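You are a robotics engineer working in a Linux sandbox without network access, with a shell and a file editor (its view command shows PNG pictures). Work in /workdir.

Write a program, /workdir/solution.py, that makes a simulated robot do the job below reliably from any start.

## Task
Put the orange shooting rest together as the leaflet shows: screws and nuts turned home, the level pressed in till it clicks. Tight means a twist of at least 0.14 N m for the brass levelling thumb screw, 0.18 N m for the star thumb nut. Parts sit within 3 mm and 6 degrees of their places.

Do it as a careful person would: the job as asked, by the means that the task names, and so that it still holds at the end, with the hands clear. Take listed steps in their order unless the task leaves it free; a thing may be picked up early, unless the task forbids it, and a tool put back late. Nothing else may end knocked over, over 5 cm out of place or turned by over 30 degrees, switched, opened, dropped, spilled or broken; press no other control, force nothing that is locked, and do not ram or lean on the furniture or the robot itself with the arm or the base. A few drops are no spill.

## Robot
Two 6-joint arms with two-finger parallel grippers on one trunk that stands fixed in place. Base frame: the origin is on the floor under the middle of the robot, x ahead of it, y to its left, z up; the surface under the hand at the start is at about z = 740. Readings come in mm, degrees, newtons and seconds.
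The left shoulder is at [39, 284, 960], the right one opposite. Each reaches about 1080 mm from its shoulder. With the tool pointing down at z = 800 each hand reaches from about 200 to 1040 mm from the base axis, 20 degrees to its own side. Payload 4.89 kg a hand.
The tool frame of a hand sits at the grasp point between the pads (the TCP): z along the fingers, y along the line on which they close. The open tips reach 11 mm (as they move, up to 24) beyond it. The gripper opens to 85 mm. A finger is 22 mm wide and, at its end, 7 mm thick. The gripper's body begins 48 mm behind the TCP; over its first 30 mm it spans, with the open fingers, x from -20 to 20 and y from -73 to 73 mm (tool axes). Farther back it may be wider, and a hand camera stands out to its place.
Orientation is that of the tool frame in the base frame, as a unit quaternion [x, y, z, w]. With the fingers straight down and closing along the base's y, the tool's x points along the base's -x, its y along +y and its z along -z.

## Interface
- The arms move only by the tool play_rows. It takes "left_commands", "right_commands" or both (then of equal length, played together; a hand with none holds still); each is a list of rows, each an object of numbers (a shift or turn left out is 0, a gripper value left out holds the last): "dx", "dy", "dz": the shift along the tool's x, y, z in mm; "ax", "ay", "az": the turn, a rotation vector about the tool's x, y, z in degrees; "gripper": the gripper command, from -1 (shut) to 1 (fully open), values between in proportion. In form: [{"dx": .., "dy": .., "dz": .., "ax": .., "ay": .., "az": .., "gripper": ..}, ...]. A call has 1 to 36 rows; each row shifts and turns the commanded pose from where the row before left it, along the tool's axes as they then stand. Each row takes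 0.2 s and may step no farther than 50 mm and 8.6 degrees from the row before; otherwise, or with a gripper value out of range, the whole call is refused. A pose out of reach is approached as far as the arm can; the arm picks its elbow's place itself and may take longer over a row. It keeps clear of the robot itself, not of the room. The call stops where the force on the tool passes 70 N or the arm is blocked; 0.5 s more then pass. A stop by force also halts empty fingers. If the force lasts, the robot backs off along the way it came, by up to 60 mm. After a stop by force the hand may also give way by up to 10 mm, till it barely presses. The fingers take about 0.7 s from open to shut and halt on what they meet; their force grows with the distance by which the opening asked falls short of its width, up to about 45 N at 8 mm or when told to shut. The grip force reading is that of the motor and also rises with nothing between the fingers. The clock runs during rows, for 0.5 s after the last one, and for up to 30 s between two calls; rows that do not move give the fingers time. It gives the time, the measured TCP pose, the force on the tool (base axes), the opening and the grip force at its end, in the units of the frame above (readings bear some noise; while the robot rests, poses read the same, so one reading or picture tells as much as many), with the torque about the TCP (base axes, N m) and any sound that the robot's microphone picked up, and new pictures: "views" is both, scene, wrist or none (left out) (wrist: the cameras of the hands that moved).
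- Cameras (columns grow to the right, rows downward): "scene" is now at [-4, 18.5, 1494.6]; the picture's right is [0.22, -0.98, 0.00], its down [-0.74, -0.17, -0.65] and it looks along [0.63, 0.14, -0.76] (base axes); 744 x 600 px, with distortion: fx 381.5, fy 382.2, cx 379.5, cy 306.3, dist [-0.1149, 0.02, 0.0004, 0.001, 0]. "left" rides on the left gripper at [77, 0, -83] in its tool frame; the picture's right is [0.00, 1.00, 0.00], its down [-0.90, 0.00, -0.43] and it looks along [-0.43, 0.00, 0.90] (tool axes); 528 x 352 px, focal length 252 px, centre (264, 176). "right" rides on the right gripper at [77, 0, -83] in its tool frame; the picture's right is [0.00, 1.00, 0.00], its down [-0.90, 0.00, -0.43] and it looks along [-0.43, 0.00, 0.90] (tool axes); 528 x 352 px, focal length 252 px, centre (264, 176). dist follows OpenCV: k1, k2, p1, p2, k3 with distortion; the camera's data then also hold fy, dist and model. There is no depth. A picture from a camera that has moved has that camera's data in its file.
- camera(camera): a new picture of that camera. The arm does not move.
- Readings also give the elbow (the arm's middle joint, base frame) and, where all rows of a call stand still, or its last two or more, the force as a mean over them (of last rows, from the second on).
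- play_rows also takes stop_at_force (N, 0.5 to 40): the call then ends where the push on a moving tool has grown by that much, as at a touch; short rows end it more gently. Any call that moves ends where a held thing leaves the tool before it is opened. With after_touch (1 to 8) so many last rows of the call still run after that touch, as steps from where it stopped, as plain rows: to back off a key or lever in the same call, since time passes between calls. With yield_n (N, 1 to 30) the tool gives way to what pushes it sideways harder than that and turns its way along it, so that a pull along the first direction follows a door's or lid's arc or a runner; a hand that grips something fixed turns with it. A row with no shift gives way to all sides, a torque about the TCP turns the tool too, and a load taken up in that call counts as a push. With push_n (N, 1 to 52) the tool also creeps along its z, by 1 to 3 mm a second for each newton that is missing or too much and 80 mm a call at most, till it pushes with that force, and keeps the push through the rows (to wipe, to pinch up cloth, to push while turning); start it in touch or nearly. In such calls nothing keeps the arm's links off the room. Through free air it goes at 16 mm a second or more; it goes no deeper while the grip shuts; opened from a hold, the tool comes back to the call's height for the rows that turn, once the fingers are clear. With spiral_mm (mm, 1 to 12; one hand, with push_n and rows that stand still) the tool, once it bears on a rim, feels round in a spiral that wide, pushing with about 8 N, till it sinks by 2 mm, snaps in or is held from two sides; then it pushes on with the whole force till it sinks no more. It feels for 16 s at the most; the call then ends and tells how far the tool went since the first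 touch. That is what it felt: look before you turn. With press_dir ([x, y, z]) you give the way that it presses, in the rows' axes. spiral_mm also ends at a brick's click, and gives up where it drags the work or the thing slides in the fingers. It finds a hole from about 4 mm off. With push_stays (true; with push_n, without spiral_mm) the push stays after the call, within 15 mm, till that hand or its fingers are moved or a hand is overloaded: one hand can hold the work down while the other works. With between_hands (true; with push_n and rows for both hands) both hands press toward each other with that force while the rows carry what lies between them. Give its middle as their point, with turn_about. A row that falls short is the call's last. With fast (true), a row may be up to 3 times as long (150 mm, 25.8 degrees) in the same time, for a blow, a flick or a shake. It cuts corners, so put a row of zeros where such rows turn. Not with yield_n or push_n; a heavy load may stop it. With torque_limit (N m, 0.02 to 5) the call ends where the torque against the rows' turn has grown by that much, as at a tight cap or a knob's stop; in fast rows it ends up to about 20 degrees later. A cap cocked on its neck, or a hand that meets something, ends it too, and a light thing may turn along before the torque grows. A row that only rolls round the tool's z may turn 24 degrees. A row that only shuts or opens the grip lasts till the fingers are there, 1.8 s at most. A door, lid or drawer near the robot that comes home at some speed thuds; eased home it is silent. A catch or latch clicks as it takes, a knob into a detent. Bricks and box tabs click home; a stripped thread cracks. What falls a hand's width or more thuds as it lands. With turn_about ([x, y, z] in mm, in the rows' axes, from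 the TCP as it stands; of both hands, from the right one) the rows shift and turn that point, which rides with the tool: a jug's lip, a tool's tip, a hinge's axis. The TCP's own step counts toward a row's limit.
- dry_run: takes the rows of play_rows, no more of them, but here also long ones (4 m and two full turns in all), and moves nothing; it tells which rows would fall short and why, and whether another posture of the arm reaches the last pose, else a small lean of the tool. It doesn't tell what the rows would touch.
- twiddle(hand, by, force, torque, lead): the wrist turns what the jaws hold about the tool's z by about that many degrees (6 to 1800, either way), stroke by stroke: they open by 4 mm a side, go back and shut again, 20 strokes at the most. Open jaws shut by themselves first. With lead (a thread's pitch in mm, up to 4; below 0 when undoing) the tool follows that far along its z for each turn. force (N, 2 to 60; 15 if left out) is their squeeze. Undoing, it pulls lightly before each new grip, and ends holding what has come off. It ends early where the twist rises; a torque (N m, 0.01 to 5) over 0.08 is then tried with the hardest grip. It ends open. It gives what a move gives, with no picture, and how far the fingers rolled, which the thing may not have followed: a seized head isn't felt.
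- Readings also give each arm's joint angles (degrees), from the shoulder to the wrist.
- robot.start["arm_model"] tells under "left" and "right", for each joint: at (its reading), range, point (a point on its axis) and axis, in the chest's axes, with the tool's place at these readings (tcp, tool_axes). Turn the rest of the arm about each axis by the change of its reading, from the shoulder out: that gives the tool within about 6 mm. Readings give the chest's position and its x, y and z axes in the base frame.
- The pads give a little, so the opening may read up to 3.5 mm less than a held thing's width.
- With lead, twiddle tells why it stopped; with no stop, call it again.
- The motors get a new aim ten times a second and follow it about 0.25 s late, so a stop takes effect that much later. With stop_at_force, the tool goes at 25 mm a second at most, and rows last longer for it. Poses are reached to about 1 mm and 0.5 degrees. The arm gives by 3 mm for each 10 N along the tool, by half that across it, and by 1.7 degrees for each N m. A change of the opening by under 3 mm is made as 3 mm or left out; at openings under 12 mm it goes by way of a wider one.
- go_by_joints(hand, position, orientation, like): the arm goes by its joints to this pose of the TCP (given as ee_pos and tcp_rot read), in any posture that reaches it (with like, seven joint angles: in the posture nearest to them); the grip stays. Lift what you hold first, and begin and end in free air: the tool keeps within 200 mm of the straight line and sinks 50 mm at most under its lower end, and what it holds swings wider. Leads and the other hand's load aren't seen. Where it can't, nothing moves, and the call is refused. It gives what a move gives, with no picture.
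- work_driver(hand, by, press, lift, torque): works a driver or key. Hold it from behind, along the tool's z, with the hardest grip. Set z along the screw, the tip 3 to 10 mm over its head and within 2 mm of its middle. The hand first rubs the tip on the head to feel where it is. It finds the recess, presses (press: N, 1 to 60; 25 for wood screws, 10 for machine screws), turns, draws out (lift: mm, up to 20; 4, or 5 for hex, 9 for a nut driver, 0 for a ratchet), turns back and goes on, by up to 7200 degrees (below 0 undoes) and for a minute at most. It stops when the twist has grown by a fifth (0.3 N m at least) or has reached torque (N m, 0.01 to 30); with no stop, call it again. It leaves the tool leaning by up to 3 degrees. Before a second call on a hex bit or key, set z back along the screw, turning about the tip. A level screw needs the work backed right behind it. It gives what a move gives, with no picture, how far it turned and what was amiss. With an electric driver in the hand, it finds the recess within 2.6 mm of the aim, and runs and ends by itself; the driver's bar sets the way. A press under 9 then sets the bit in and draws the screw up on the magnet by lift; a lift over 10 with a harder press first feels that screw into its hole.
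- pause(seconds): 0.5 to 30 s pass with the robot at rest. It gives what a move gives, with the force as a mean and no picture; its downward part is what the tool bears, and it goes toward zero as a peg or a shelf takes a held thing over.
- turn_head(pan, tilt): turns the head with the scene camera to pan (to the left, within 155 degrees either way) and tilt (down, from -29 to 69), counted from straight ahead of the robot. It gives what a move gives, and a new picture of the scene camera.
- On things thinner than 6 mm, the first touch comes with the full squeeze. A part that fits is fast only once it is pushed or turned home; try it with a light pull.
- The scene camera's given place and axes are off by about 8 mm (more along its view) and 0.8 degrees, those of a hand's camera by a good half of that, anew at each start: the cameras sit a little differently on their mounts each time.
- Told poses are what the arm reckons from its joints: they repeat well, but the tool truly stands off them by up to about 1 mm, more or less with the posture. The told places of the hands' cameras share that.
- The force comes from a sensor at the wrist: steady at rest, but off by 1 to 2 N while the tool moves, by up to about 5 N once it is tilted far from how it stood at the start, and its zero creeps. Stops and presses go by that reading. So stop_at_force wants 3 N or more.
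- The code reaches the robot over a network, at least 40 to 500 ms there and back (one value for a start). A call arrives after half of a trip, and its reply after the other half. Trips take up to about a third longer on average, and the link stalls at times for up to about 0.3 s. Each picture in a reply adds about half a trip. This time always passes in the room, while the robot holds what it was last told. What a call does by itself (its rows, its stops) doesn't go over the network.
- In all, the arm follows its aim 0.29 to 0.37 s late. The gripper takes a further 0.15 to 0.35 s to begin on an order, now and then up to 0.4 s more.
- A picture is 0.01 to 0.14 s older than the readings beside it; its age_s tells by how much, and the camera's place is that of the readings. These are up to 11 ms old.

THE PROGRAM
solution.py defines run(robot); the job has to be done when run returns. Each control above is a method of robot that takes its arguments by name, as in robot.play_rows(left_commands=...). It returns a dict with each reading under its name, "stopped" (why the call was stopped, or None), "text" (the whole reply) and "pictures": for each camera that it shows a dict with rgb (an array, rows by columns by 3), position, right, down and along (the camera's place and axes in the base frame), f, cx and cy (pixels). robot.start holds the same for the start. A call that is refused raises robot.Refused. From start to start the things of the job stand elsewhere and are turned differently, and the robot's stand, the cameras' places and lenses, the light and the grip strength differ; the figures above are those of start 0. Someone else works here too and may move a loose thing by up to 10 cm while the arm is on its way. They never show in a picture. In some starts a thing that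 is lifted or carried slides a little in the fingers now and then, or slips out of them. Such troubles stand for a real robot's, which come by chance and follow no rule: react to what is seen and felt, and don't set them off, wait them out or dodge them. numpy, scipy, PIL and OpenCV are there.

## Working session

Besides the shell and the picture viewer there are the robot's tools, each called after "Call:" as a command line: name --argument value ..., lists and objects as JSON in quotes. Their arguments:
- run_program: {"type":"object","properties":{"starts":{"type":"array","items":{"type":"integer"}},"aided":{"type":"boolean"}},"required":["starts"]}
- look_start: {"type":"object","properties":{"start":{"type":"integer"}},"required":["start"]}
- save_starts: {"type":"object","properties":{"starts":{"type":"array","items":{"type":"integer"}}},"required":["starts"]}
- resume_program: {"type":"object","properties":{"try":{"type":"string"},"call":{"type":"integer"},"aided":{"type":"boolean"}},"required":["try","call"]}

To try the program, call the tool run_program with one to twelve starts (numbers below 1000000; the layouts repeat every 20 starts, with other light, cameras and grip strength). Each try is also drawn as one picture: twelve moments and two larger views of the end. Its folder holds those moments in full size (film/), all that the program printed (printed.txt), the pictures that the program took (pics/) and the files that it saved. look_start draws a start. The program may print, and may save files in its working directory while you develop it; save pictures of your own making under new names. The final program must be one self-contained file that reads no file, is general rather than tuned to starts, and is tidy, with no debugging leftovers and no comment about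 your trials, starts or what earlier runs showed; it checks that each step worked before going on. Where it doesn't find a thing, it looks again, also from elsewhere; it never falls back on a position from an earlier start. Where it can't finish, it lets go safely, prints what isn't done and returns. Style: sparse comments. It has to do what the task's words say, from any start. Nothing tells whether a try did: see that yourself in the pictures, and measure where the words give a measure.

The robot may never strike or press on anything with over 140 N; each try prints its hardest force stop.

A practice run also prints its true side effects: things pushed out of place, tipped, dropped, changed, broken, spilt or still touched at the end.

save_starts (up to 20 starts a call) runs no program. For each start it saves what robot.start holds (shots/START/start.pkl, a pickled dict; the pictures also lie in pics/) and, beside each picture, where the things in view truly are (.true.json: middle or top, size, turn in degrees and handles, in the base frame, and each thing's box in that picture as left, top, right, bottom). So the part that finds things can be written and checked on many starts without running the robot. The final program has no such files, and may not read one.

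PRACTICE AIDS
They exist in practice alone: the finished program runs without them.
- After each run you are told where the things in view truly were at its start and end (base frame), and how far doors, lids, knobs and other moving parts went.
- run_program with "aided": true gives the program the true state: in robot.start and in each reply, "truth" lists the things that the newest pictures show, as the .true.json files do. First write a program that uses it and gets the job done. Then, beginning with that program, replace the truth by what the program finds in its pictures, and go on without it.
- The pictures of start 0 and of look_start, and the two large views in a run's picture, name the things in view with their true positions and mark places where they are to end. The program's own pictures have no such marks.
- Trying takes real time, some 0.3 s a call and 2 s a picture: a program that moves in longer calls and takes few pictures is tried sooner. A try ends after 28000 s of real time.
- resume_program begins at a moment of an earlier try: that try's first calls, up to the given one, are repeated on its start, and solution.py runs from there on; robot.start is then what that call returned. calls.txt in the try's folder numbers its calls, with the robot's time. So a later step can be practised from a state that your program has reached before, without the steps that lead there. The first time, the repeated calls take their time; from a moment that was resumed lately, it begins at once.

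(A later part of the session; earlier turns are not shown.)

```bash
cd /workdir && cat src/g_job.py
```

```text
# ---------------------------------------------------------------- the job

STUDS = [shift(0, 68 * side) @ turn(Z, -90 * side) for side in (1, -1)]
# The leaflet's steps: the part, what it goes on, its seats there, and how high above them it enters and is let go.
STEPS = [
    ('screw', 'base', [shift(x, y, 1) for x, y in FEET], 25, 7.5),
    ('level', 'base', [shift(LEVEL_X, 0, 36)], 7.5, 2.5),
    ('ring', 'base', [shift(z=HUB_TOP)], 16, 4),
    ('wheel', 'base', [shift(z=60)], 12, 0),
    ('column', 'base', [shift(z=24)], 48, 0),
    ('cradle', 'column', [shift(z=63.7)], 30, 0),
    ('jaw', 'cradle', [shift(z=38) @ stud for stud in STUDS], 20, 0),
    ('washer', 'cradle', [shift(z=41.4) @ stud for stud in STUDS], 16.6, 5.6),
    ('nut', 'cradle', [shift(z=44.4) @ stud for stud in STUDS], 13.6, 5.5),
    ('bag', 'cradle', [shift(z=38) @ turn(Z, 90)], 28, 0),
    ('pin', 'cradle', [shift(75.8, 0, 36.7)], 19, 0),
]
# The pitch of each thread, the twist in N m to which it is turned home, and the degrees turned between checks.
THREADS = {'screw': (1.25, 0.2, 720), 'nut': (1.0, 0.25, 240)}


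class Job:
    def __init__(self, robot):
        self.robot, self.world = robot, World()
        self.arms = [Arm(robot, name, self.world) for name in ('left', 'right')]
        self.lookout = Lookout(robot, self.world, self.arms)
        self.seats = [(name, Place(local, self.world.named(parent)[0], depth, drop, turned=name == 'nut'))
                      for name, parent, places, depth, drop in STEPS for local in places]

    def reach(self, move):
        """Brings the open fingers round the part, after a last look that it is still there."""
        arm, part, shape = self.lookout.use(move.arm), move.part, move.part.kind.shape
        arm.failures.append(move.take)
        arm.open(move.grip.opening)
        arm.travel(move.take @ shift(z=-BACK))
        view = arm.look().expect(self.world.solids([part]))
        pose, _, quality = best_fit(shape, [part.pose], [view], spread=(3, 3, 0.5, 1, 1, 2))
        trace('reach', part, view, pose, quality)
        if quality < 0.2 or part.kind.misfit(pose, part.pose)[0] > 3:
            raise Trouble('the %s is not where it was' % part.name)
        tilt = 0.05 if move.place.turned and move.take is move.leave else 1
        pose = refine(shape, part.pose, part.views + [view], spread=(1, 1, 1, tilt, tilt, 2), reaches=(3, 2))
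        tool = pose @ inv(part.pose) @ move.take
        part.put(pose)
        arm.settle(tool @ shift(z=5 - BACK))
        if not arm.feel(tool[:3, 2], [3] * 6 + [2] * 7 + [1] * 8):
            arm.settle(tool)
        elif (tool[:3, 3] - arm.pose[:3, 3]) @ tool[:3, 2] < 3:
            arm.line(arm.pose @ shift(z=-0.7))
        else:
            arm.line(tool @ shift(z=-BACK))
            raise Trouble('the fingers met something on the way to the %s' % part.name)
        if move.grip.flat:
            arm.open(move.grip.width + 5)
            arm.feel(tool[:3, 2], [0.5] * 9)
        arm.held, arm.hold, arm.grip = part, inv(arm.pose) @ part.pose, move.grip

    def take(self, move):
        arm, part, width = move.arm, move.part, move.grip.width
        self.reach(move)
        rise = lift_height(part, part.pose, self.world, 8)
        if width > 10 and not move.grip.flat:
            arm.open(width + 3)
        arm.open(0)
        if not max(width - 4, width / 3) < arm.gap < width + 3:
            self.let_go(arm)
            raise Trouble('the fingers missed the %s' % part.name)
        if arm.feel(Z, [1.5] * 4 + [4] * int(rise / 4), 20):
            self.let_go(arm)
            raise Trouble('the %s is stuck' % part.name)
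        arm.failures.pop()

    def let_go(self, arm):
        arm.held.put(arm.pose @ arm.hold)
        arm.held = None
        arm.open(arm.grip.opening)
        arm.line(arm.aim @ shift(z=-BACK), 8)

    def check_hold(self, arm, view):
        """Finds how the part now sits between the pads; tells whether it has slid."""
        part, shape = arm.held, arm.held.kind.shape
        view.expect(self.world.solids([part]))
        expected = arm.pose @ arm.hold
        frame = placed(arm.pose, apply(expected, arm.grip.point))
        # One picture doesn't show shifts along its line of sight, so a slide is taken to go downward if it can.
        sight, fall = [unit(way @ frame[:3, :3] * (1, 0, 1)) for way in (frame[:3, 3] - view.eye, -Z)]
        across = frame @ swing(Z, np.cross(Y, sight))
        frame = frame @ swing(Z, fall) if angle(sight, fall) > 25 else across
        view.likelihoods['white'] = view.likelihood('steel')
        still = best_fit(shape, [expected], [view], spread=(0.1, 0.4, 0.4, 0.5, 0.7, 0.5), frame=across, reaches=(3, 2, 2))
        poses = np.array([frame @ turn(Y, a) @ inv(frame) @ expected for a in range(-30, 31, 5)])
        offsets = np.arange(-12 * (frame is across), 18.1, 1.5)[:, None] * frame[:3, 2]
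        starts = [still[0]] + leaders(poses, offsets, sweep(shape, poses, offsets, [view], 1.5), 4)
        free = best_fit(shape, starts, [view], spread=(0.2, 0.4, 3, 1, 4, 1), frame=frame, reaches=(4, 3, 2, 2))
        trace('hold', part, view, still, free, expected, placed(arm.pose, frame[:3, 3]))
        distance, turned = part.kind.misfit(free[0], still[0])
        slid = (distance > 1.5 or turned > 6) and free[2] > max(still[2] + 0.12 + turned / 200, 0.25)
        pose = free[0] if slid else still[0]
        arm.hold = inv(arm.pose) @ pose
        part.put(pose)
        return slid

    def align(self, place, views):
        """Corrects the pose of what a place belongs to."""
        world, frame = self.world, shift(*place.pose[:3, 3])
        views = [view.expect(world.solids()) for view in views]
        guides = [(world.holders if place.parent is world.holders else world.base, 0.05)]
        if place.parent.name == 'cradle':
            guides.append((place.parent, 0.4))
        for part, tilt in guides:
            spread = 1.5, 1.5, 0.3, tilt, tilt, 0.6
            pose = refine(part.kind.shape, part.pose, views, spread, frame, (6, 4, 3, 2, 2), part.load)
            trace('guide', part.kind.shape, views[-1], pose, 0, part.pose, frame)
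            part.put(pose)

    def rethink(self, arm, places):
        """The best of these places for the part as it is held now, and the tool's pose there."""
        grip = copy.copy(arm.grip)
        grip.pose = inv(arm.hold)
        grip.axial = grip.axial and angle(grip.pose[:3, 2], -Z) < 6 and norm(grip.pose[:2, 3]) < 4
        best = min((Reach([arm], arm.held, place, self.world, [grip]) for place in places),
                   key=lambda r: r.costs.min() + r.place.price)
        if best.costs.min() >= BLOCKED:
            raise Trouble('the %s cannot be put there as it is held' % arm.held.name)
        return best.place, best.tools[0, 0]

    def leave(self, arm, place, tool, checked=True):
        """Carries the held part to a place and lowers it into it, by feel."""
        part = arm.held

        def above(height):
            return shift(z=height) @ part.kind.nearest(place.pose, tool @ arm.hold) @ inv(arm.hold)

        arm.failures.append(tool)
        hover = max(place.depth + 8, lift_height(part, place.pose, self.world, 6))
        arm.travel(above(hover))
        for _ in range(3 * checked):
            view = arm.look()
            if not self.check_hold(arm, view):
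                break
            arm.failures.pop()
            tool = self.rethink(arm, [place])[1]
            arm.failures.append(tool)
            arm.feel(Z, [3] * 3)
            arm.travel(above(hover))
        if place.parent and checked:
            self.align(place, [view])
        arm.settle(above(place.depth + 3))
        arm.feel(-Z, [0.7] * 9 + [1.2] * int(place.depth / 1.2 + 10))
        trace('height', arm.height_over(place), place.drop, place.depth)
        rim = max(place.depth - 7, place.drop + 2.5) if place.depth else np.inf
        if arm.height_over(place) > rim:
            arm.push(8, 6)
            trace('height', arm.height_over(place))
        if arm.height_over(place) > rim:
            arm.push(8, spiral_mm=4)
            trace('height', arm.height_over(place))
        if place.depth and place.drop + 2.5 < arm.height_over(place) < rim:
            arm.push(7, 8, yield_n=2)
            trace('height', arm.height_over(place))
        if arm.height_over(place) > rim:
            arm.line(above(hover), 5)
            raise Trouble('the %s did not go in' % part.name)
        arm.failures.pop()

    def recover(self):
        """Leaves both hands empty; a part that is still held is set down."""
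        for arm, attempt in itertools.product(self.arms, range(3)):
            try:
                if arm.held:
                    part = arm.held
                    part.put(arm.pose @ arm.hold)
                    spot = free_spots(part, self.world, [part.centre])[0]
                    places = [Place(resting(part.kind, turn(Z, yaw) @ part.pose, spot), price=9) for yaw in range(0, 360, 45)]
                    if attempt == 0:
                        places += stopovers(part, self.world, part.centre)
                    if attempt < 2:
                        self.leave(arm, *self.rethink(arm, places), checked=False)
                    else:
                        arm.feel(-Z, [2] * 150)
                    self.let_go(arm)
            except Trouble as trouble:
                trace('trouble', trouble)

    def in_the_way(self, move):
        for other in self.world.parts:
            if other is not move.part and not other.fast and other.solids:
                ends = (move.take, False), (move.leave, move.place.turned)
                if min(hand_room(move.arm, tool[None], move.grip, 40, turned, other.solids) for tool, turned in ends) < 2:
                    return other
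        return None

    def clear_for(self, move, waiting):
        """Puts aside a loose part that hinders the move; tells whether there was one."""
        other = self.in_the_way(move)
        trace('move', move, other)
        if other is None or other in waiting:
            return False
        if not other.views:
            self.lookout.find(other)
        if self.in_the_way(move) is other:
            places = [p for p in stopovers(other, self.world, other.centre) if norm(p.pose[:3, 3] - other.pose[:3, 3]) > 40]
            self.bring(other, places, [*waiting, move.part])
        return True

    def touch(self, arm, tool):
        """Lowers the shut finger tips to a little past this pose; tells whether they met something."""
        self.lookout.use(arm).open(0)
        arm.travel(shift(z=12) @ tool)
        arm.settle(shift(z=5) @ tool)
        return arm.feel(-Z, [0.5] * 15, 3.5)

    def drag(self, part):
        arm, tool, way = plan_drag(self.arms, part, self.world)
        trace('drag', part.name, arm.name, way, angle(tool[:3, 2], -Z))
        if self.touch(arm, tool):
            arm.push(6, int(norm(way) / 3), way)
        else:
            arm.line(shift(*way) @ arm.aim, 3, stop_at_force=15)
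        part.put(shift(*(arm.pose - tool)[:2, 3]) @ part.pose)
        arm.line(shift(z=16) @ arm.aim, 4)

    def bring(self, part, goals, waiting=()):
        """Brings the part to one of the goals, with new grips on the way if need be. It ends still held."""
        for _ in range(8):
            if not part.views:
                self.lookout.find(part)
            try:
                move = plan(self.arms, part, goals, self.world)
            except NoGrip:
                self.drag(part)
                continue
            if not self.clear_for(move, waiting):
                self.take(move)
                self.leave(move.arm, move.place, move.leave)
                if move.place in goals and not waiting:
                    return move.arm
                self.let_go(move.arm)
                if move.place in goals:
                    return None
        raise Trouble('the %s could not be brought to its place' % part.name)

    def grip_axially(self, part, seat):
        """Gets the fingers round a part that stands in its seat, ready to turn it."""
        views = part.views
        part.put(placed(seat.pose, part.centre) @ shift(*-part.kind.shape.centre))
        part.views = views
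        for _ in range(5):
            reach = Reach(self.arms, part, Place(part.pose, turned=True), self.world)
            move = Move(reach, reach)
            move.leave = move.take
            if not self.clear_for(move, ()):
                self.reach(move)
                move.arm.failures.pop()
                return move.arm
        raise Trouble('there is no room to turn the %s' % part.name)

    def turn_home(self, arm, seat):
        """Turns the part down its thread, keeping the fingers where they belong; tells whether it got tight."""
        part = arm.held
        pitch, torque, stint = THREADS[part.name]
        home = apply(seat.pose, arm.grip.pose[:3, 3]) + 1.5 * Z
        travel = np.clip(arm.height_over(seat), 0, seat.drop + 1)
        rolled, tight, undone = 0, False, False
        while not tight and rolled < 360 * (seat.drop / pitch + 4):
            reply = arm.twiddle(by=stint, force=20, torque=torque, lead=pitch)
            if arm.gap < arm.grip.width - 5:
                arm.lose()
            rolled += max(reply['fingers rolled'], 120)
            left = max(0, travel - pitch * rolled / 360)
            astray = home + left * Z - arm.pose[:3, 3]
            # Fingers that have sunk too low may have caught on something else.
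            tight = 'torque asked' in (reply['stopped'] or '') and astray[2] < 2.5
            if tight and left > 3 and not undone:
                arm.twiddle(by=-min(rolled + 240, 1800), force=45, lead=-pitch)
                rolled, tight, undone = 0, False, True
            elif not tight and (abs(astray[2]) > 1.5 or norm(astray[:2]) > 2.5):
                arm.line(shift(*astray * (0.6, 0.6, 1)) @ arm.pose)
        arm.hold = inv(arm.pose) @ seat.pose
        self.let_go(arm)
        trace('turned', rolled, travel, tight)
        return tight

    def wedge_home(self, arm, seat):
        """Pushes the held bag down between the jaws, and away from a rail that it lands on."""
        across = seat.pose[:3, 1]
        for force in (20, 30, 40):
            unloaded = arm.torque
            arm.push(force, 10)
            trace('height', arm.height_over(seat))
            if arm.height_over(seat) < 1.5:
                return
            borne = 1000 * np.cross(Z, arm.torque - unloaded) @ across / force
            arm.line(shift(z=2.5) @ arm.pose)
            arm.line(shift(*-across * np.clip(borne / 12, -1.5, 1.5)) @ arm.aim)
        arm.push(20, 6)

    def clicked(self):
        return any('snap' in sound or 'click' in sound for arm in self.arms for sound in arm.sounds)

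    def press_home(self, arm):
        for force in (35, 50):
            if not self.clicked():
                arm.push(force, 10)

    def poke_home(self, part):
        """Presses on a part that stands in its seat with the tips of the shut fingers."""
        choice = first_clear(self.arms, fingertip_poses(part, (0, 15)), (-3 * Z, 12 * Z), self.world.solids([part]))
        if not choice:
            raise Trouble('there is no room to press on the %s' % part.name)
        arm, tool = choice
        self.touch(arm, tool)
        self.press_home(arm)
        arm.line(shift(z=20) @ arm.aim, 5)
        part.views = []

    def sits(self, part, seat, slack=0.0, unmoved=SEEN):
        """Whether the part is seen to sit in its seat, or no more than `slack` above it."""
        if not part.views:
            self.lookout.find(part, unmoved=unmoved)
            if norm(part.pose[:3, 3] - seat.pose[:3, 3]) < 30:
                self.align(seat, part.views)
                for view in part.views:
                    view.expect(self.world.solids([part]))
                trace('seated', part, seat)
        raised = shift(z=np.clip(part.pose[2, 3] - seat.pose[2, 3], -3, slack)) @ seat.pose
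        if part.name in THREADS:
            off = part.pose[:3, 3] - raised[:3, 3]
            return norm(off[:2]) < 6 and abs(off[2]) < 2.9 and angle(part.pose[:3, 2], raised[:3, 2]) < 9
        distance, turned = part.kind.misfit(part.pose, raised)
        return distance < 2.9 and turned < (9 if slack or part.name == 'washer' else 5.5)

    def choose(self, name, seat):
        """The loose part of this kind that is easiest to bring to the seat."""
        def effort(part):
            if part.pose is None:
                return np.inf
            if norm(part.pose[:3, 3] - seat.pose[:3, 3]) < 30:
                return 0
            try:
                return plan(self.arms, part, [seat], self.world).total
            except Trouble:
                return 1000

        loose = [p for p in self.world.named(name) if not p.fast]
        return min(loose, key=effort) if len(loose) > 1 else loose[0]

    def attempt(self, part, seat):
        """Tries once to get the part into its seat and fast there; tells whether it is."""
        threaded, clicks = part.name in THREADS, part.name == 'level'
        slack = seat.drop + 2 if threaded or clicks else 0
        if not self.sits(part, seat, slack):
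            for arm in self.arms:
                arm.sounds = []
            arm = self.bring(part, [seat])
            if threaded and arm.grip.axial:
                return self.turn_home(arm, seat) and self.sits(part, seat, unmoved=GLIMPSED)
            if clicks and arm.grip.lean < 40:
                self.press_home(arm)
            if part.name == 'bag':
                self.wedge_home(arm, seat)
            self.let_go(arm)
            if not self.sits(part, seat, slack, unmoved=GLIMPSED):
                return False
        if threaded:
            return self.turn_home(self.grip_axially(part, seat), seat) and self.sits(part, seat, unmoved=GLIMPSED)
        if clicks and not self.clicked():
            self.poke_home(part)
            return self.clicked() and self.sits(part, seat, unmoved=GLIMPSED)
        return True

    def fit(self, name, seat):
        """Does one step of the leaflet."""
        for arm in self.arms:
            arm.failures = []
        losses = 0
        for number in range(12):
            try:
                if number:
                    self.lookout.find_base()
                part = self.choose(name, seat)
                if self.attempt(part, seat):
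                    part.put(part.kind.nearest(part.pose, seat.pose))
                    part.fast = True
                    seat.parent.riders.append(part)
                    return
            except Trouble as trouble:
                trace('trouble', trouble)
                losses += isinstance(trouble, Lost)
                if losses > 1:
                    raise
                self.recover()
                for other in self.world.parts:
                    other.views = []
        raise Trouble('the %s would not go into its place' % name)

    def withdraw(self):
        """Sets down whatever is held and takes both hands clear of the work."""
        self.recover()
        for arm in self.arms:
            try:
                arm.park()
            except Trouble:
                with contextlib.suppress(Trouble):
                    arm.open(max(arm.gap, 30))
                    arm.feel(Z, [5] * 24, 10)


def run(robot):
    job = Job(robot)
    left = list(job.seats)
    try:
        job.lookout.set_up()
        while left:
            job.fit(*left[0])
            left.pop(0)
        print('The shooting rest is put together.')
    except Trouble as trouble:
        print('Stopped because %s. Not done: %s.' % (trouble, ', '.join(name for name, _ in left)))
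    finally:
        job.withdraw()
```

```bash
cd /workdir && cat src/d_arm.py src/f_look.py
```

```text
# ---------------------------------------------------------------- the arms

class Trouble(Exception):
    """A step didn't work out and has to be tried again."""


class Lost(Trouble):
    """A search of the whole table didn't turn up a part."""


class NoGrip(Trouble):
    """A part lies where the fingers can't take it."""


class Arm:
    """One arm with its gripper and camera."""

    UPPER, FORE, OFFSET, WRIST, TOOL = 425.0, 392.0, 134.0, 100.0, 242.0
    LOW, HIGH = np.array([-100, -60, 16, -10, 22, -171]), np.array([100, 100, 146, 215, 158, 171])
    DETOURS = ((None, 0), (0, 0), (40, 0), (90, 0), (150, 0), (40, 70), (90, 70), (150, 70), (150, 150), (220, 150))

    def __init__(self, robot, name, world):
        self.robot, self.name, self.world = robot, name, world
        self.side = 1 if name == 'left' else -1
        self.base = np.add(robot.start['chest position'], robot.start['arm_model'][name]['point'][0])
        self.mount, self.bias, self.grey = np.eye(4), np.zeros(3), np.zeros(3)
        self.held, self.hold, self.grip, self.sounds = None, None, None, []
        self.note(robot.start)
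        self.aim = self.pose
        self.home = self.forward(np.array([[-55, -8, 108, 100, 90, -30]]))[0][0]
        self.body = [rod(215, 700, 1450, None, *self.base[:2] * (1, -1)), rod(130, 0, 1600, None),
                     rod(150, self.home[2, 3] - 30, 1500, None, *self.home[:2, 3] * (1, -1))]
        self.failures = []

    def note(self, reply):
        self.reply = reply
        self.pose = shift(*self.bias + reply[self.name + '_ee_pos'])
        self.pose[:3, :3] = Rotation.from_quat(reply[self.name + '_tcp_rot']).as_matrix()
        self.gap = reply[self.name + '_finger_gap']
        self.torque = np.array(reply[self.name + '_wrist_torque'])
        self.sounds += re.findall('heard: (.*)', reply['text'])
        self.joints = np.delete(reply[self.name + '_joint angles'], 2)
        return reply

    def call(self, control, **arguments):
        try:
            return getattr(self.robot, control)(**arguments)
        except self.robot.Refused as refusal:
            raise Trouble('the robot refused %s: %s' % (control, refusal)) from None

    def forward(self, joints):
        """Tool poses, and points along the links, for rows of joint angles."""
        q = np.radians(joints).T[..., None]
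        heading, pitch, lean = -self.side * q[0], q[1] + q[2] - q[3], self.side * (q[4] - np.pi / 2)
        u, v = np.cos(heading) * X + np.sin(heading) * Y, np.cos(heading) * Y - np.sin(heading) * X
        elbow = self.base + self.UPPER * (np.sin(q[1]) * u + np.cos(q[1]) * Z)
        end = elbow + self.FORE * (np.sin(q[1] + q[2]) * u + np.cos(q[1] + q[2]) * Z)
        bend = end - self.side * self.OFFSET * v
        out = np.cos(pitch) * u - np.sin(pitch) * Z
        wrist = bend + self.WRIST * out
        z = np.sin(lean) * v - np.cos(lean) * np.cross(out, v)
        x = -np.cos(q[5]) * out + self.side * np.sin(q[5]) * np.cross(z, out)
        poses = np.tile(np.eye(4), (len(joints), 1, 1))
        poses[:, :3] = np.stack([x, np.cross(z, x), z, wrist + self.TOOL * z], -1)
        links = [elbow + k * (end - elbow) for k in (0, 0.25, 0.5, 0.75, 1)] + [(end + bend) / 2, bend, wrist]
        return poses, np.stack(links, 1)

    def inverse(self, poses):
        """Joint angles in the elbow-up posture, and by how many degrees they keep within their ranges."""
        x, z = poses[:, :3, 0], poses[:, :3, 2]
        wrist = poses[:, :3, 3] - self.TOOL * z - self.base
        heading = np.arctan2(wrist[:, 1], wrist[:, 0]) + self.side * np.arcsin(
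            self.OFFSET / np.maximum(norm(wrist[:, :2]), self.OFFSET))
        u = np.cos(heading)[:, None] * X + np.sin(heading)[:, None] * Y
        v = np.cross(Z, u)
        out = unit(np.cross(z, v))
        bend = wrist - self.WRIST * out
        r, h = np.sum(bend * u, 1), bend[:, 2]
        elbow = np.arccos(np.clip((r * r + h * h - self.UPPER ** 2 - self.FORE ** 2) / (2 * self.UPPER * self.FORE), -1, 1))
        shoulder = np.arctan2(r, h) - np.arctan2(self.FORE * np.sin(elbow), self.UPPER + self.FORE * np.cos(elbow))
        pitch = np.arctan2(-out[:, 2], np.sum(out * u, 1))
        lean = np.arcsin(np.clip(np.sum(z * v, 1), -1, 1))
        roll = np.arctan2(self.side * np.sum(x * np.cross(z, out), 1), -np.sum(x * out, 1))
        joints = np.degrees(np.stack([-self.side * heading, shoulder, elbow, shoulder + elbow - pitch,
                                      np.pi / 2 + self.side * lean, roll], 1))
        return joints, np.minimum(joints - self.LOW, self.HIGH - joints).min(1)

    def room(self, poses, gap, solids, within=12.0, load=None):
        """The least clearance of hand, links and load at each pose."""
        (points, needs), solids = hand_points(round(gap)), solids + self.body
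        if load is not None:
            points, needs = np.vstack([points, load]), np.r_[needs, np.zeros(len(load))]
        room = (clearance(carried(poses, points), solids, within + 4) - needs).min(1)
        links = self.forward(self.inverse(poses)[0])[1]
        return np.minimum(np.minimum(room, clearance(links, solids, within + 68).min(1) - 68), within)

    def route(self, goal):
        """Poses that lead to the goal clear of all that is known, or None."""
        solids, load = self.world.solids([self.held]), None
        if self.held:
            load = apply(self.hold, self.held.kind.points)
        ends = np.array([self.pose, goal])
        allowed = np.minimum(self.room(ends, self.gap, solids, 15, load) - 1, 14)
        if allowed[1] < -1.5:
            return None
        top = max(self.pose[2, 3], goal[2, 3])
        best, widest = None, -np.inf
        for rise, back in self.DETOURS:
            stops = list(ends)
            if rise is not None:
                stops[1:1] = [shift(*unit((self.base - T[:3, 3]) * (1, 1, 0)) * back) @ shift(z=top + rise - T[2, 3]) @ T
                              for T in ends]
            path = self.through(np.array(stops))
            if path is not None:
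                away = norm(path[:, None, :3, 3] - ends[:, :3, 3])
                room = self.room(path, self.gap, solids, 15, load)
                spare = (room - np.minimum((allowed + 0.15 * away).min(1), 14)).min()
                if spare >= 0:
                    return path
                if spare > widest and room.min() >= min(allowed.min(), 6):
                    best, widest = path, spare
        return best

    def through(self, stops):
        """Closely spaced poses along straight lines in joint space."""
        joints, margin = self.inverse(stops)
        if (margin[1:] < 0).any():
            return None
        errors = np.array([inv(a) @ b for a, b in zip(self.forward(joints)[0], stops)])
        path = []
        for i in range(len(stops) - 1):
            line = self.forward(np.linspace(joints[i], joints[i + 1], 12))[0]
            length = norm(np.diff(line[:, :3, 3], axis=0)).max() * 11
            turned = max(norm(rotvec(inv(a) @ b)) for a, b in zip(line, line[1:])) * 11
            count = int(np.ceil(max(length / 20, turned / 4)))
            if count:
                path += list(self.forward(np.linspace(joints[i], joints[i + 1], count + 1)[1:])[0][:-1]) + [stops[i + 1]]
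        return np.array(path or [stops[-1]])

    def rows(self, poses):
        rows = []
        for a, b in zip([self.aim] + list(poses), poses):
            step = inv(a) @ b
            rows.append(dict(zip(('dx', 'dy', 'dz', 'ax', 'ay', 'az'), map(float, (*step[:3, 3], *rotvec(step))))))
        return rows

    def play(self, rows, **options):
        """Plays rows and keeps track of the commanded pose that the next ones count from."""
        self.note(self.call('play_rows', **{self.name + '_commands': rows}, **options))
        for row in rows:
            step = [row.get(k, 0) for k in ('dx', 'dy', 'dz', 'ax', 'ay', 'az')]
            self.aim = self.aim @ shift(*step[:3]) @ turn(step[3:])
        lag = inv(self.aim) @ self.pose
        trust = 1 if self.reply['stopped'] or 'push_n' in options or norm(lag[:3, 3]) > 15 else 0.3
        self.aim = self.aim @ shift(*lag[:3, 3] * trust) @ turn(rotvec(lag) * trust)
        if self.held and self.gap < min(self.grip.width / 2, 2.5):
            self.lose()
        return self.reply

    def lose(self):
        """Takes note that the held part is gone; it is first looked for right below."""
        part, self.held = self.held, None
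        centre = apply(self.pose @ self.hold, part.kind.shape.centre)
        part.put(resting(part.kind, self.pose @ self.hold, (*centre[:2], self.world.floor(centre))))
        raise Trouble('the %s slipped out of the fingers' % part.name)

    def travel(self, goal):
        """Goes to a pose through free air."""
        for _ in range(4):
            path = self.route(goal)
            if path is None:
                raise Trouble('no clear way for the %s arm' % self.name)
            path = list(path if self.held else path[::-2][::-1])
            while path and not self.play(self.rows(path[:36]))['stopped']:
                path = path[36:]
            if norm(self.pose[:3, 3] - goal[:3, 3]) < 4 and norm(rotvec(inv(self.pose) @ goal)) < 2:
                return
            if self.reply['stopped']:
                break
        raise Trouble('the %s arm did not arrive: %s' % (self.name, self.reply['stopped']))

    def line(self, goal, step=15.0, **options):
        """Goes straight to a pose nearby; tells whether the move was stopped."""
        way, twist = goal[:3, 3] - self.aim[:3, 3], rotvec(inv(self.aim) @ goal)
        count = int(np.clip(np.ceil(max(norm(way) / step, norm(twist) / 5)), 1, 36))
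        poses = [shift(*way * k) @ self.aim @ turn(twist * k) for k in np.arange(1, count + 1) / count]
        return self.play(self.rows(poses), **options)['stopped']

    def settle(self, goal):
        for _ in range(3):
            self.line(goal)
            if norm(self.pose[:3, 3] - goal[:3, 3]) < 0.5:
                break

    def feel(self, way, steps, force=4.0):
        """Goes on along a direction by these steps, until it touches something; tells whether it did."""
        for first in range(0, len(steps), 36):
            poses = [shift(*way * d) @ self.aim for d in np.cumsum(steps[first:first + 36])]
            if self.play(self.rows(poses), stop_at_force=force)['stopped']:
                return True
        return False

    def push(self, force, count=2, way=np.zeros(3), **options):
        """Bears straight down with this force for some rows, which may take it along a way."""
        rows = self.rows([shift(*way * k / count) @ self.aim for k in range(1, count + 1)]) if way.any() else [{}] * count
        self.play(rows, push_n=force, press_dir=[float(k) for k in -Z @ self.aim[:3, :3]], **options)

    def twiddle(self, **options):
        self.note(self.call('twiddle', hand=self.name, **options))
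        self.aim = self.pose
        return self.reply

    def look(self):
        return View(self.call('camera', camera=self.name)['pictures'][self.name], self)

    def open(self, gap):
        self.play([{'gripper': float(np.clip(2 * gap / OPEN - 1, -1, 1))}])

    def height_over(self, place):
        """How far the held part is above a place."""
        return (self.pose @ self.hold)[2, 3] - place.pose[2, 3]

    @property
    def busy(self):
        return norm(self.pose[:3, 3] - self.home[:3, 3]) > 10

    def park(self):
        if self.busy:
            self.travel(self.home)

    def viewpoints(self, target, distance, subject=None):
        """Clear tool poses that point the camera at the target, with their pitch, azimuth and blocked share."""
        grid = np.array(list(itertools.product((10, 25, 40, 52), range(-180, 180, 20))), float)
        poses = np.array([shift(*target) @ turn(Z, azimuth) @ turn(Y, -pitch) @ DOWN @ turn(Z, 90) @ shift(z=-distance)
                          @ turn(X, -5) @ inv(CAMERA) for pitch, azimuth in grid])
        good = self.inverse(poses)[1] > 3
        if good.any():
            good[good] = np.min([self.room(poses[good], gap, self.world.solids(), 16) for gap in (self.gap, OPEN)], 0) > 15
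        others = Shape([s for s in self.world.solids([subject]) if (s.normals @ target > s.offsets).any()])
        marks = target + 10 * np.array([Z, X + Z, Z - X, Y + Z, Z - Y])
        blocked = np.array([others.hides(marks, (T @ CAMERA)[:3, 3]).mean() for T in poses[good]])
        return poses[good], *grid[good].T, blocked

    def view(self, target, distance, pitch, azimuth):
        """Takes a picture of the target from about this side."""
        poses, pitches, azimuths, _ = self.viewpoints(target, distance)
        return self.visit(poses, abs(pitches - pitch) / 10 + abs((azimuths - azimuth + 180) % 360 - 180) / 30)

    def view_anew(self, target, distance, earlier, subject=None):
        """Takes a picture of the target from a side that the earlier views don't cover."""
        for farther in (0, 50, 110):
            poses, pitches, _, blocked = self.viewpoints(target, distance + farther, subject)
            if len(poses) > 3:
                break
        if not len(poses):
            return None
        apart = [angle((poses @ CAMERA)[:, :3, 3] - target, v.eye - target) for v in earlier] or [42 - abs(pitches - 25)]
        effort = abs(self.inverse(poses)[0] - self.joints).max(1)
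        return self.visit(poses, effort / 12 + 60 * blocked - np.minimum(np.min(apart, 0), 42))

    def visit(self, poses, costs):
        for pose in poses[np.argsort(costs)[:4]]:
            try:
                self.travel(pose)
                if self.gap < OPEN - 5:
                    self.open(OPEN)
                return self.look()
            except Trouble:
                continue
        return None


# ---------------------------------------------------------------- finding things

GLIMPSED, SEEN, LIKELY, SURE = 0.15, 0.27, 0.42, 0.48


class Lookout:
    """Moves the cameras about to find the bench and the parts."""

    def __init__(self, robot, world, arms):
        self.robot, self.world, self.arms = robot, world, arms

    def use(self, arm):
        for other in self.arms:
            if other is not arm:
                other.park()
        return arm

    def spot_bench(self):
        picture = self.robot.start['pictures']['scene']
        for pan, tilt in ((0, 50), (25, 45), (-25, 45), (0, 35), (0, 60)):
            bench, match = spot_tripod(picture)
            if match > 0.55:
                return bench
            picture = self.robot.turn_head(pan=pan, tilt=tilt)['pictures']['scene']
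        raise Trouble('the tripod base is nowhere to be seen')

    def set_grey(self, arm, views):
        solids = self.world.fixed + self.world.base.solids + self.world.holders.solids
        board = [v.image[v.expect(solids).behind[v.index] == 'board'] for v in views]
        arm.grey = 2 * np.log(np.median([np.median(b, 0) for b in board if len(b)], 0))

    def tour(self, arm, stops):
        views = [self.use(arm).view(apply(self.world.bench, target), *side) for target, *side in stops]
        return [v for v in views if v]

    def overview(self, arm, twist=0):
        """Pictures of this arm's half of the table."""
        stops = ((-200, 110, 0), (-200, 350, 20), (20, 340, -20), (0, 140, -40), (40, 190, 60))
        return self.tour(arm, [((x, y * arm.side, 0), 330, 15 + abs(twist) / 4, (azimuth + twist) * arm.side)
                               for x, y, azimuth in stops])

    def set_up(self):
        """Finds the bench, calibrates the cameras on it, and finds the parts."""
        world, hub = self.world, (-15, 0, 35)
        world.set_bench(self.spot_bench())
        world.unseen = [box(-420, 150, -480, 560, TABLE, 100, None).moved(world.bench)]
        first = self.tour(self.arms[0], [(hub, 300, 25, 0), (hub, 300, 25, -60)])
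        if not first:
            raise Trouble('the tripod base is out of reach')
        self.set_grey(self.arms[0], first)
        poses = np.array([world.bench @ turn(Z, yaw) for yaw in (-4, -2, 0, 2, 4)])
        offsets = np.mgrid[-60:61:3, -60:61:3, :1].reshape(3, -1).T
        scores = sweep(TRIPOD, poses, offsets, [v.expect(world.fixed[:3]) for v in first], 3)
        world.set_bench(leaders(poses, offsets, scores, 1)[0])
        close, wide = [], list(first)
        for arm in self.arms:
            sides = ((230, 40, -60), (230, 25, -140), (230, 40, 40), (230, 10, 100), (300, 25, 0))
            close += self.tour(arm, [(hub, distance, pitch, azimuth * arm.side) for distance, pitch, azimuth in sides])
            wide += close[-1:] + self.overview(arm)
        world.set_bench(calibrate(self.arms, [v.expect([], 16) for v in set(close + wide)], world.bench))
        for arm in self.arms:
            self.set_grey(arm, [v for v in close if v.arm is arm])
            arm.note(arm.reply)
            arm.aim = shift(*arm.bias) @ arm.aim
        world.unseen = []
        wide = [v.afresh() for v in wide]
        doubtful = []
        for name in SIGNS:
            parts = world.named(name)
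            found = self.guesses(parts, wide) + [(None, 0)] * len(parts)
            for part, (pose, quality) in zip(parts, found):
                part.put(pose)
                doubtful += [part] * int(quality < SURE)
        for part in doubtful:
            with contextlib.suppress(Lost):
                self.find(part, wide)

    def taken(self, pose, parts):
        """Whether one of these parts would lie where another is known to be."""
        kind = parts[0].kind
        others = [s for p in self.world.parts if p not in parts and (p.kind is kind or not p.fast) for s in p.solids]
        return np.mean(clearance(apply(pose, kind.points), others, 2) < 0.8) > 0.45

    def guesses(self, parts, views, near=None):
        """Poses for these parts of one kind, with their quality, the best first."""
        kind, world, found = parts[0].kind, self.world, []
        for view in views:
            view.expect(world.solids(parts))
        stands = [apply(world.bench, np.add(stand[:3], kind.shape.centre)) for stand in STANDS.get(kind.name, [])]
        points = list(candidates(kind, views, world, len(parts) + 4, near))
        points = points + stands if kind.name == 'screw' else stands + points
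        cradle = world.named('cradle')[0]
        if cradle.fast and not world.named('bag')[0].fast:
            points += [apply(cradle.pose, (x, y, 50)) for x in (-11, 11) for y in range(-66, 67, 22)]
        for point in points:
            chosen = showing(views, point, 3)
            if chosen:
                span = max(12, kind.shape.radius / 3)
                pose, _, quality = recognise(kind, chosen, point, span, world, kind.name in ('jaw', 'cradle'))
                twins = [f for f in found if kind.misfit(pose, f[0])[0] < 18]
                if quality > 0.15 and not self.taken(pose, parts) and all(f[1] < quality for f in twins):
                    found = [f for f in found if all(f is not t for t in twins)] + [(pose, quality)]
            if sum(f[1] > SURE for f in found) >= len(parts):
                break
        return sorted(found, key=lambda f: -f[1])

    def close_ups(self, point, distance, count, subject, earlier=()):
        views = []
        for arm in sorted(self.arms, key=lambda a: norm(a.base - point) - 60 * a.busy):
            while len(views) < count and (view := self.use(arm).view_anew(point, distance, [*earlier, *views], subject)):
                views.append(view)
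        return views

    def find_base(self):
        """Looks where the tripod base stands, in case it has been pushed."""
        base = self.world.base
        views = [view.expect(self.world.solids([base])) for view in self.close_ups(base.centre, 280, 3, base)]
        if views:
            poses = np.array([base.pose @ turn(Z, yaw) for yaw in range(-20, 21, 2)])
            offsets = np.mgrid[-51:52:3, -51:52:3, :1].reshape(3, -1).T
            starts = [base.pose] + leaders(poses, offsets, sweep(TRIPOD, poses, offsets, views, 3), 2)
            pose, _, quality = best_fit(TRIPOD, starts, views, spread=(3, 3, 0.1, 0.02, 0.02, 2), frame=base.pose)
            trace('guide', TRIPOD, views[-1], pose, quality, base.pose, base.pose)
            if quality > SEEN:
                base.put(pose)

    def study(self, part, guess):
        """Looks closely where the part may be. Gives the quality of the best fit there, its pose and the views."""
        part.put(guess)
        kind, views = part.kind, []
        distance = 150 + 0.65 * max(0, np.ptp(kind.shape.corners, axis=0).max() - 50)
        for count in (2, 1):
            views += self.close_ups(part.centre, distance, count, part, views)
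            if not views:
                return 0, guess, views
            for view in views:
                view.expect(self.world.solids([part]))
            anew = recognise(kind, views, part.centre, max(12, kind.shape.radius / 4), self.world)
            kept = best_fit(kind.shape, [guess], views, spread=(2, 2, 2, 0.7, 0.7, 2))
            trace('kept', part, views, kept, anew)
            pose, _, quality = kept if kept[1] > anew[1] - 0.06 * abs(anew[1]) else anew
            if not 0.08 < quality < LIKELY:
                break
        return 0 if self.taken(pose, [part]) else quality, pose, views

    def leads(self, part, wide):
        """Lists of poses where the part may be: where it was, around there, then anywhere on the table."""
        last = None if part.pose is None else part.centre
        yield [] if last is None else [part.pose]
        for twist in (None, 0, 70, -70):
            part.put(None)
            near = None
            if twist is not None:
                views = [v for arm in self.arms for v in self.overview(arm, twist)]
            elif wide or last is None:
                views = wide
            else:
                near, views = last, self.close_ups(last, 300, 3, part)
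            yield [pose for pose, _ in self.guesses([part], views, near)[:3]] if views else []

    def find(self, part, wide=(), unmoved=SEEN):
        """Gets a close look at the part. The longer the search, the less sure a fit has to be."""
        last, best = part.pose, (0, None, [])
        for guesses, needed in zip(self.leads(part, wide), (LIKELY, 0.37, 0.32, SEEN, SEEN)):
            for guess in guesses:
                best = max(best, self.study(part, guess), key=lambda fit: fit[0])
                if guess is last and best[0] > 0 and part.kind.misfit(best[1], last)[0] < 4:
                    needed = unmoved
                if best[0] >= LIKELY:
                    break
            if best[0] >= needed:
                part.put(best[1])
                part.views = best[2]
                return
        part.put(None)
        raise Lost('the %s is nowhere to be seen' % part.name)
```

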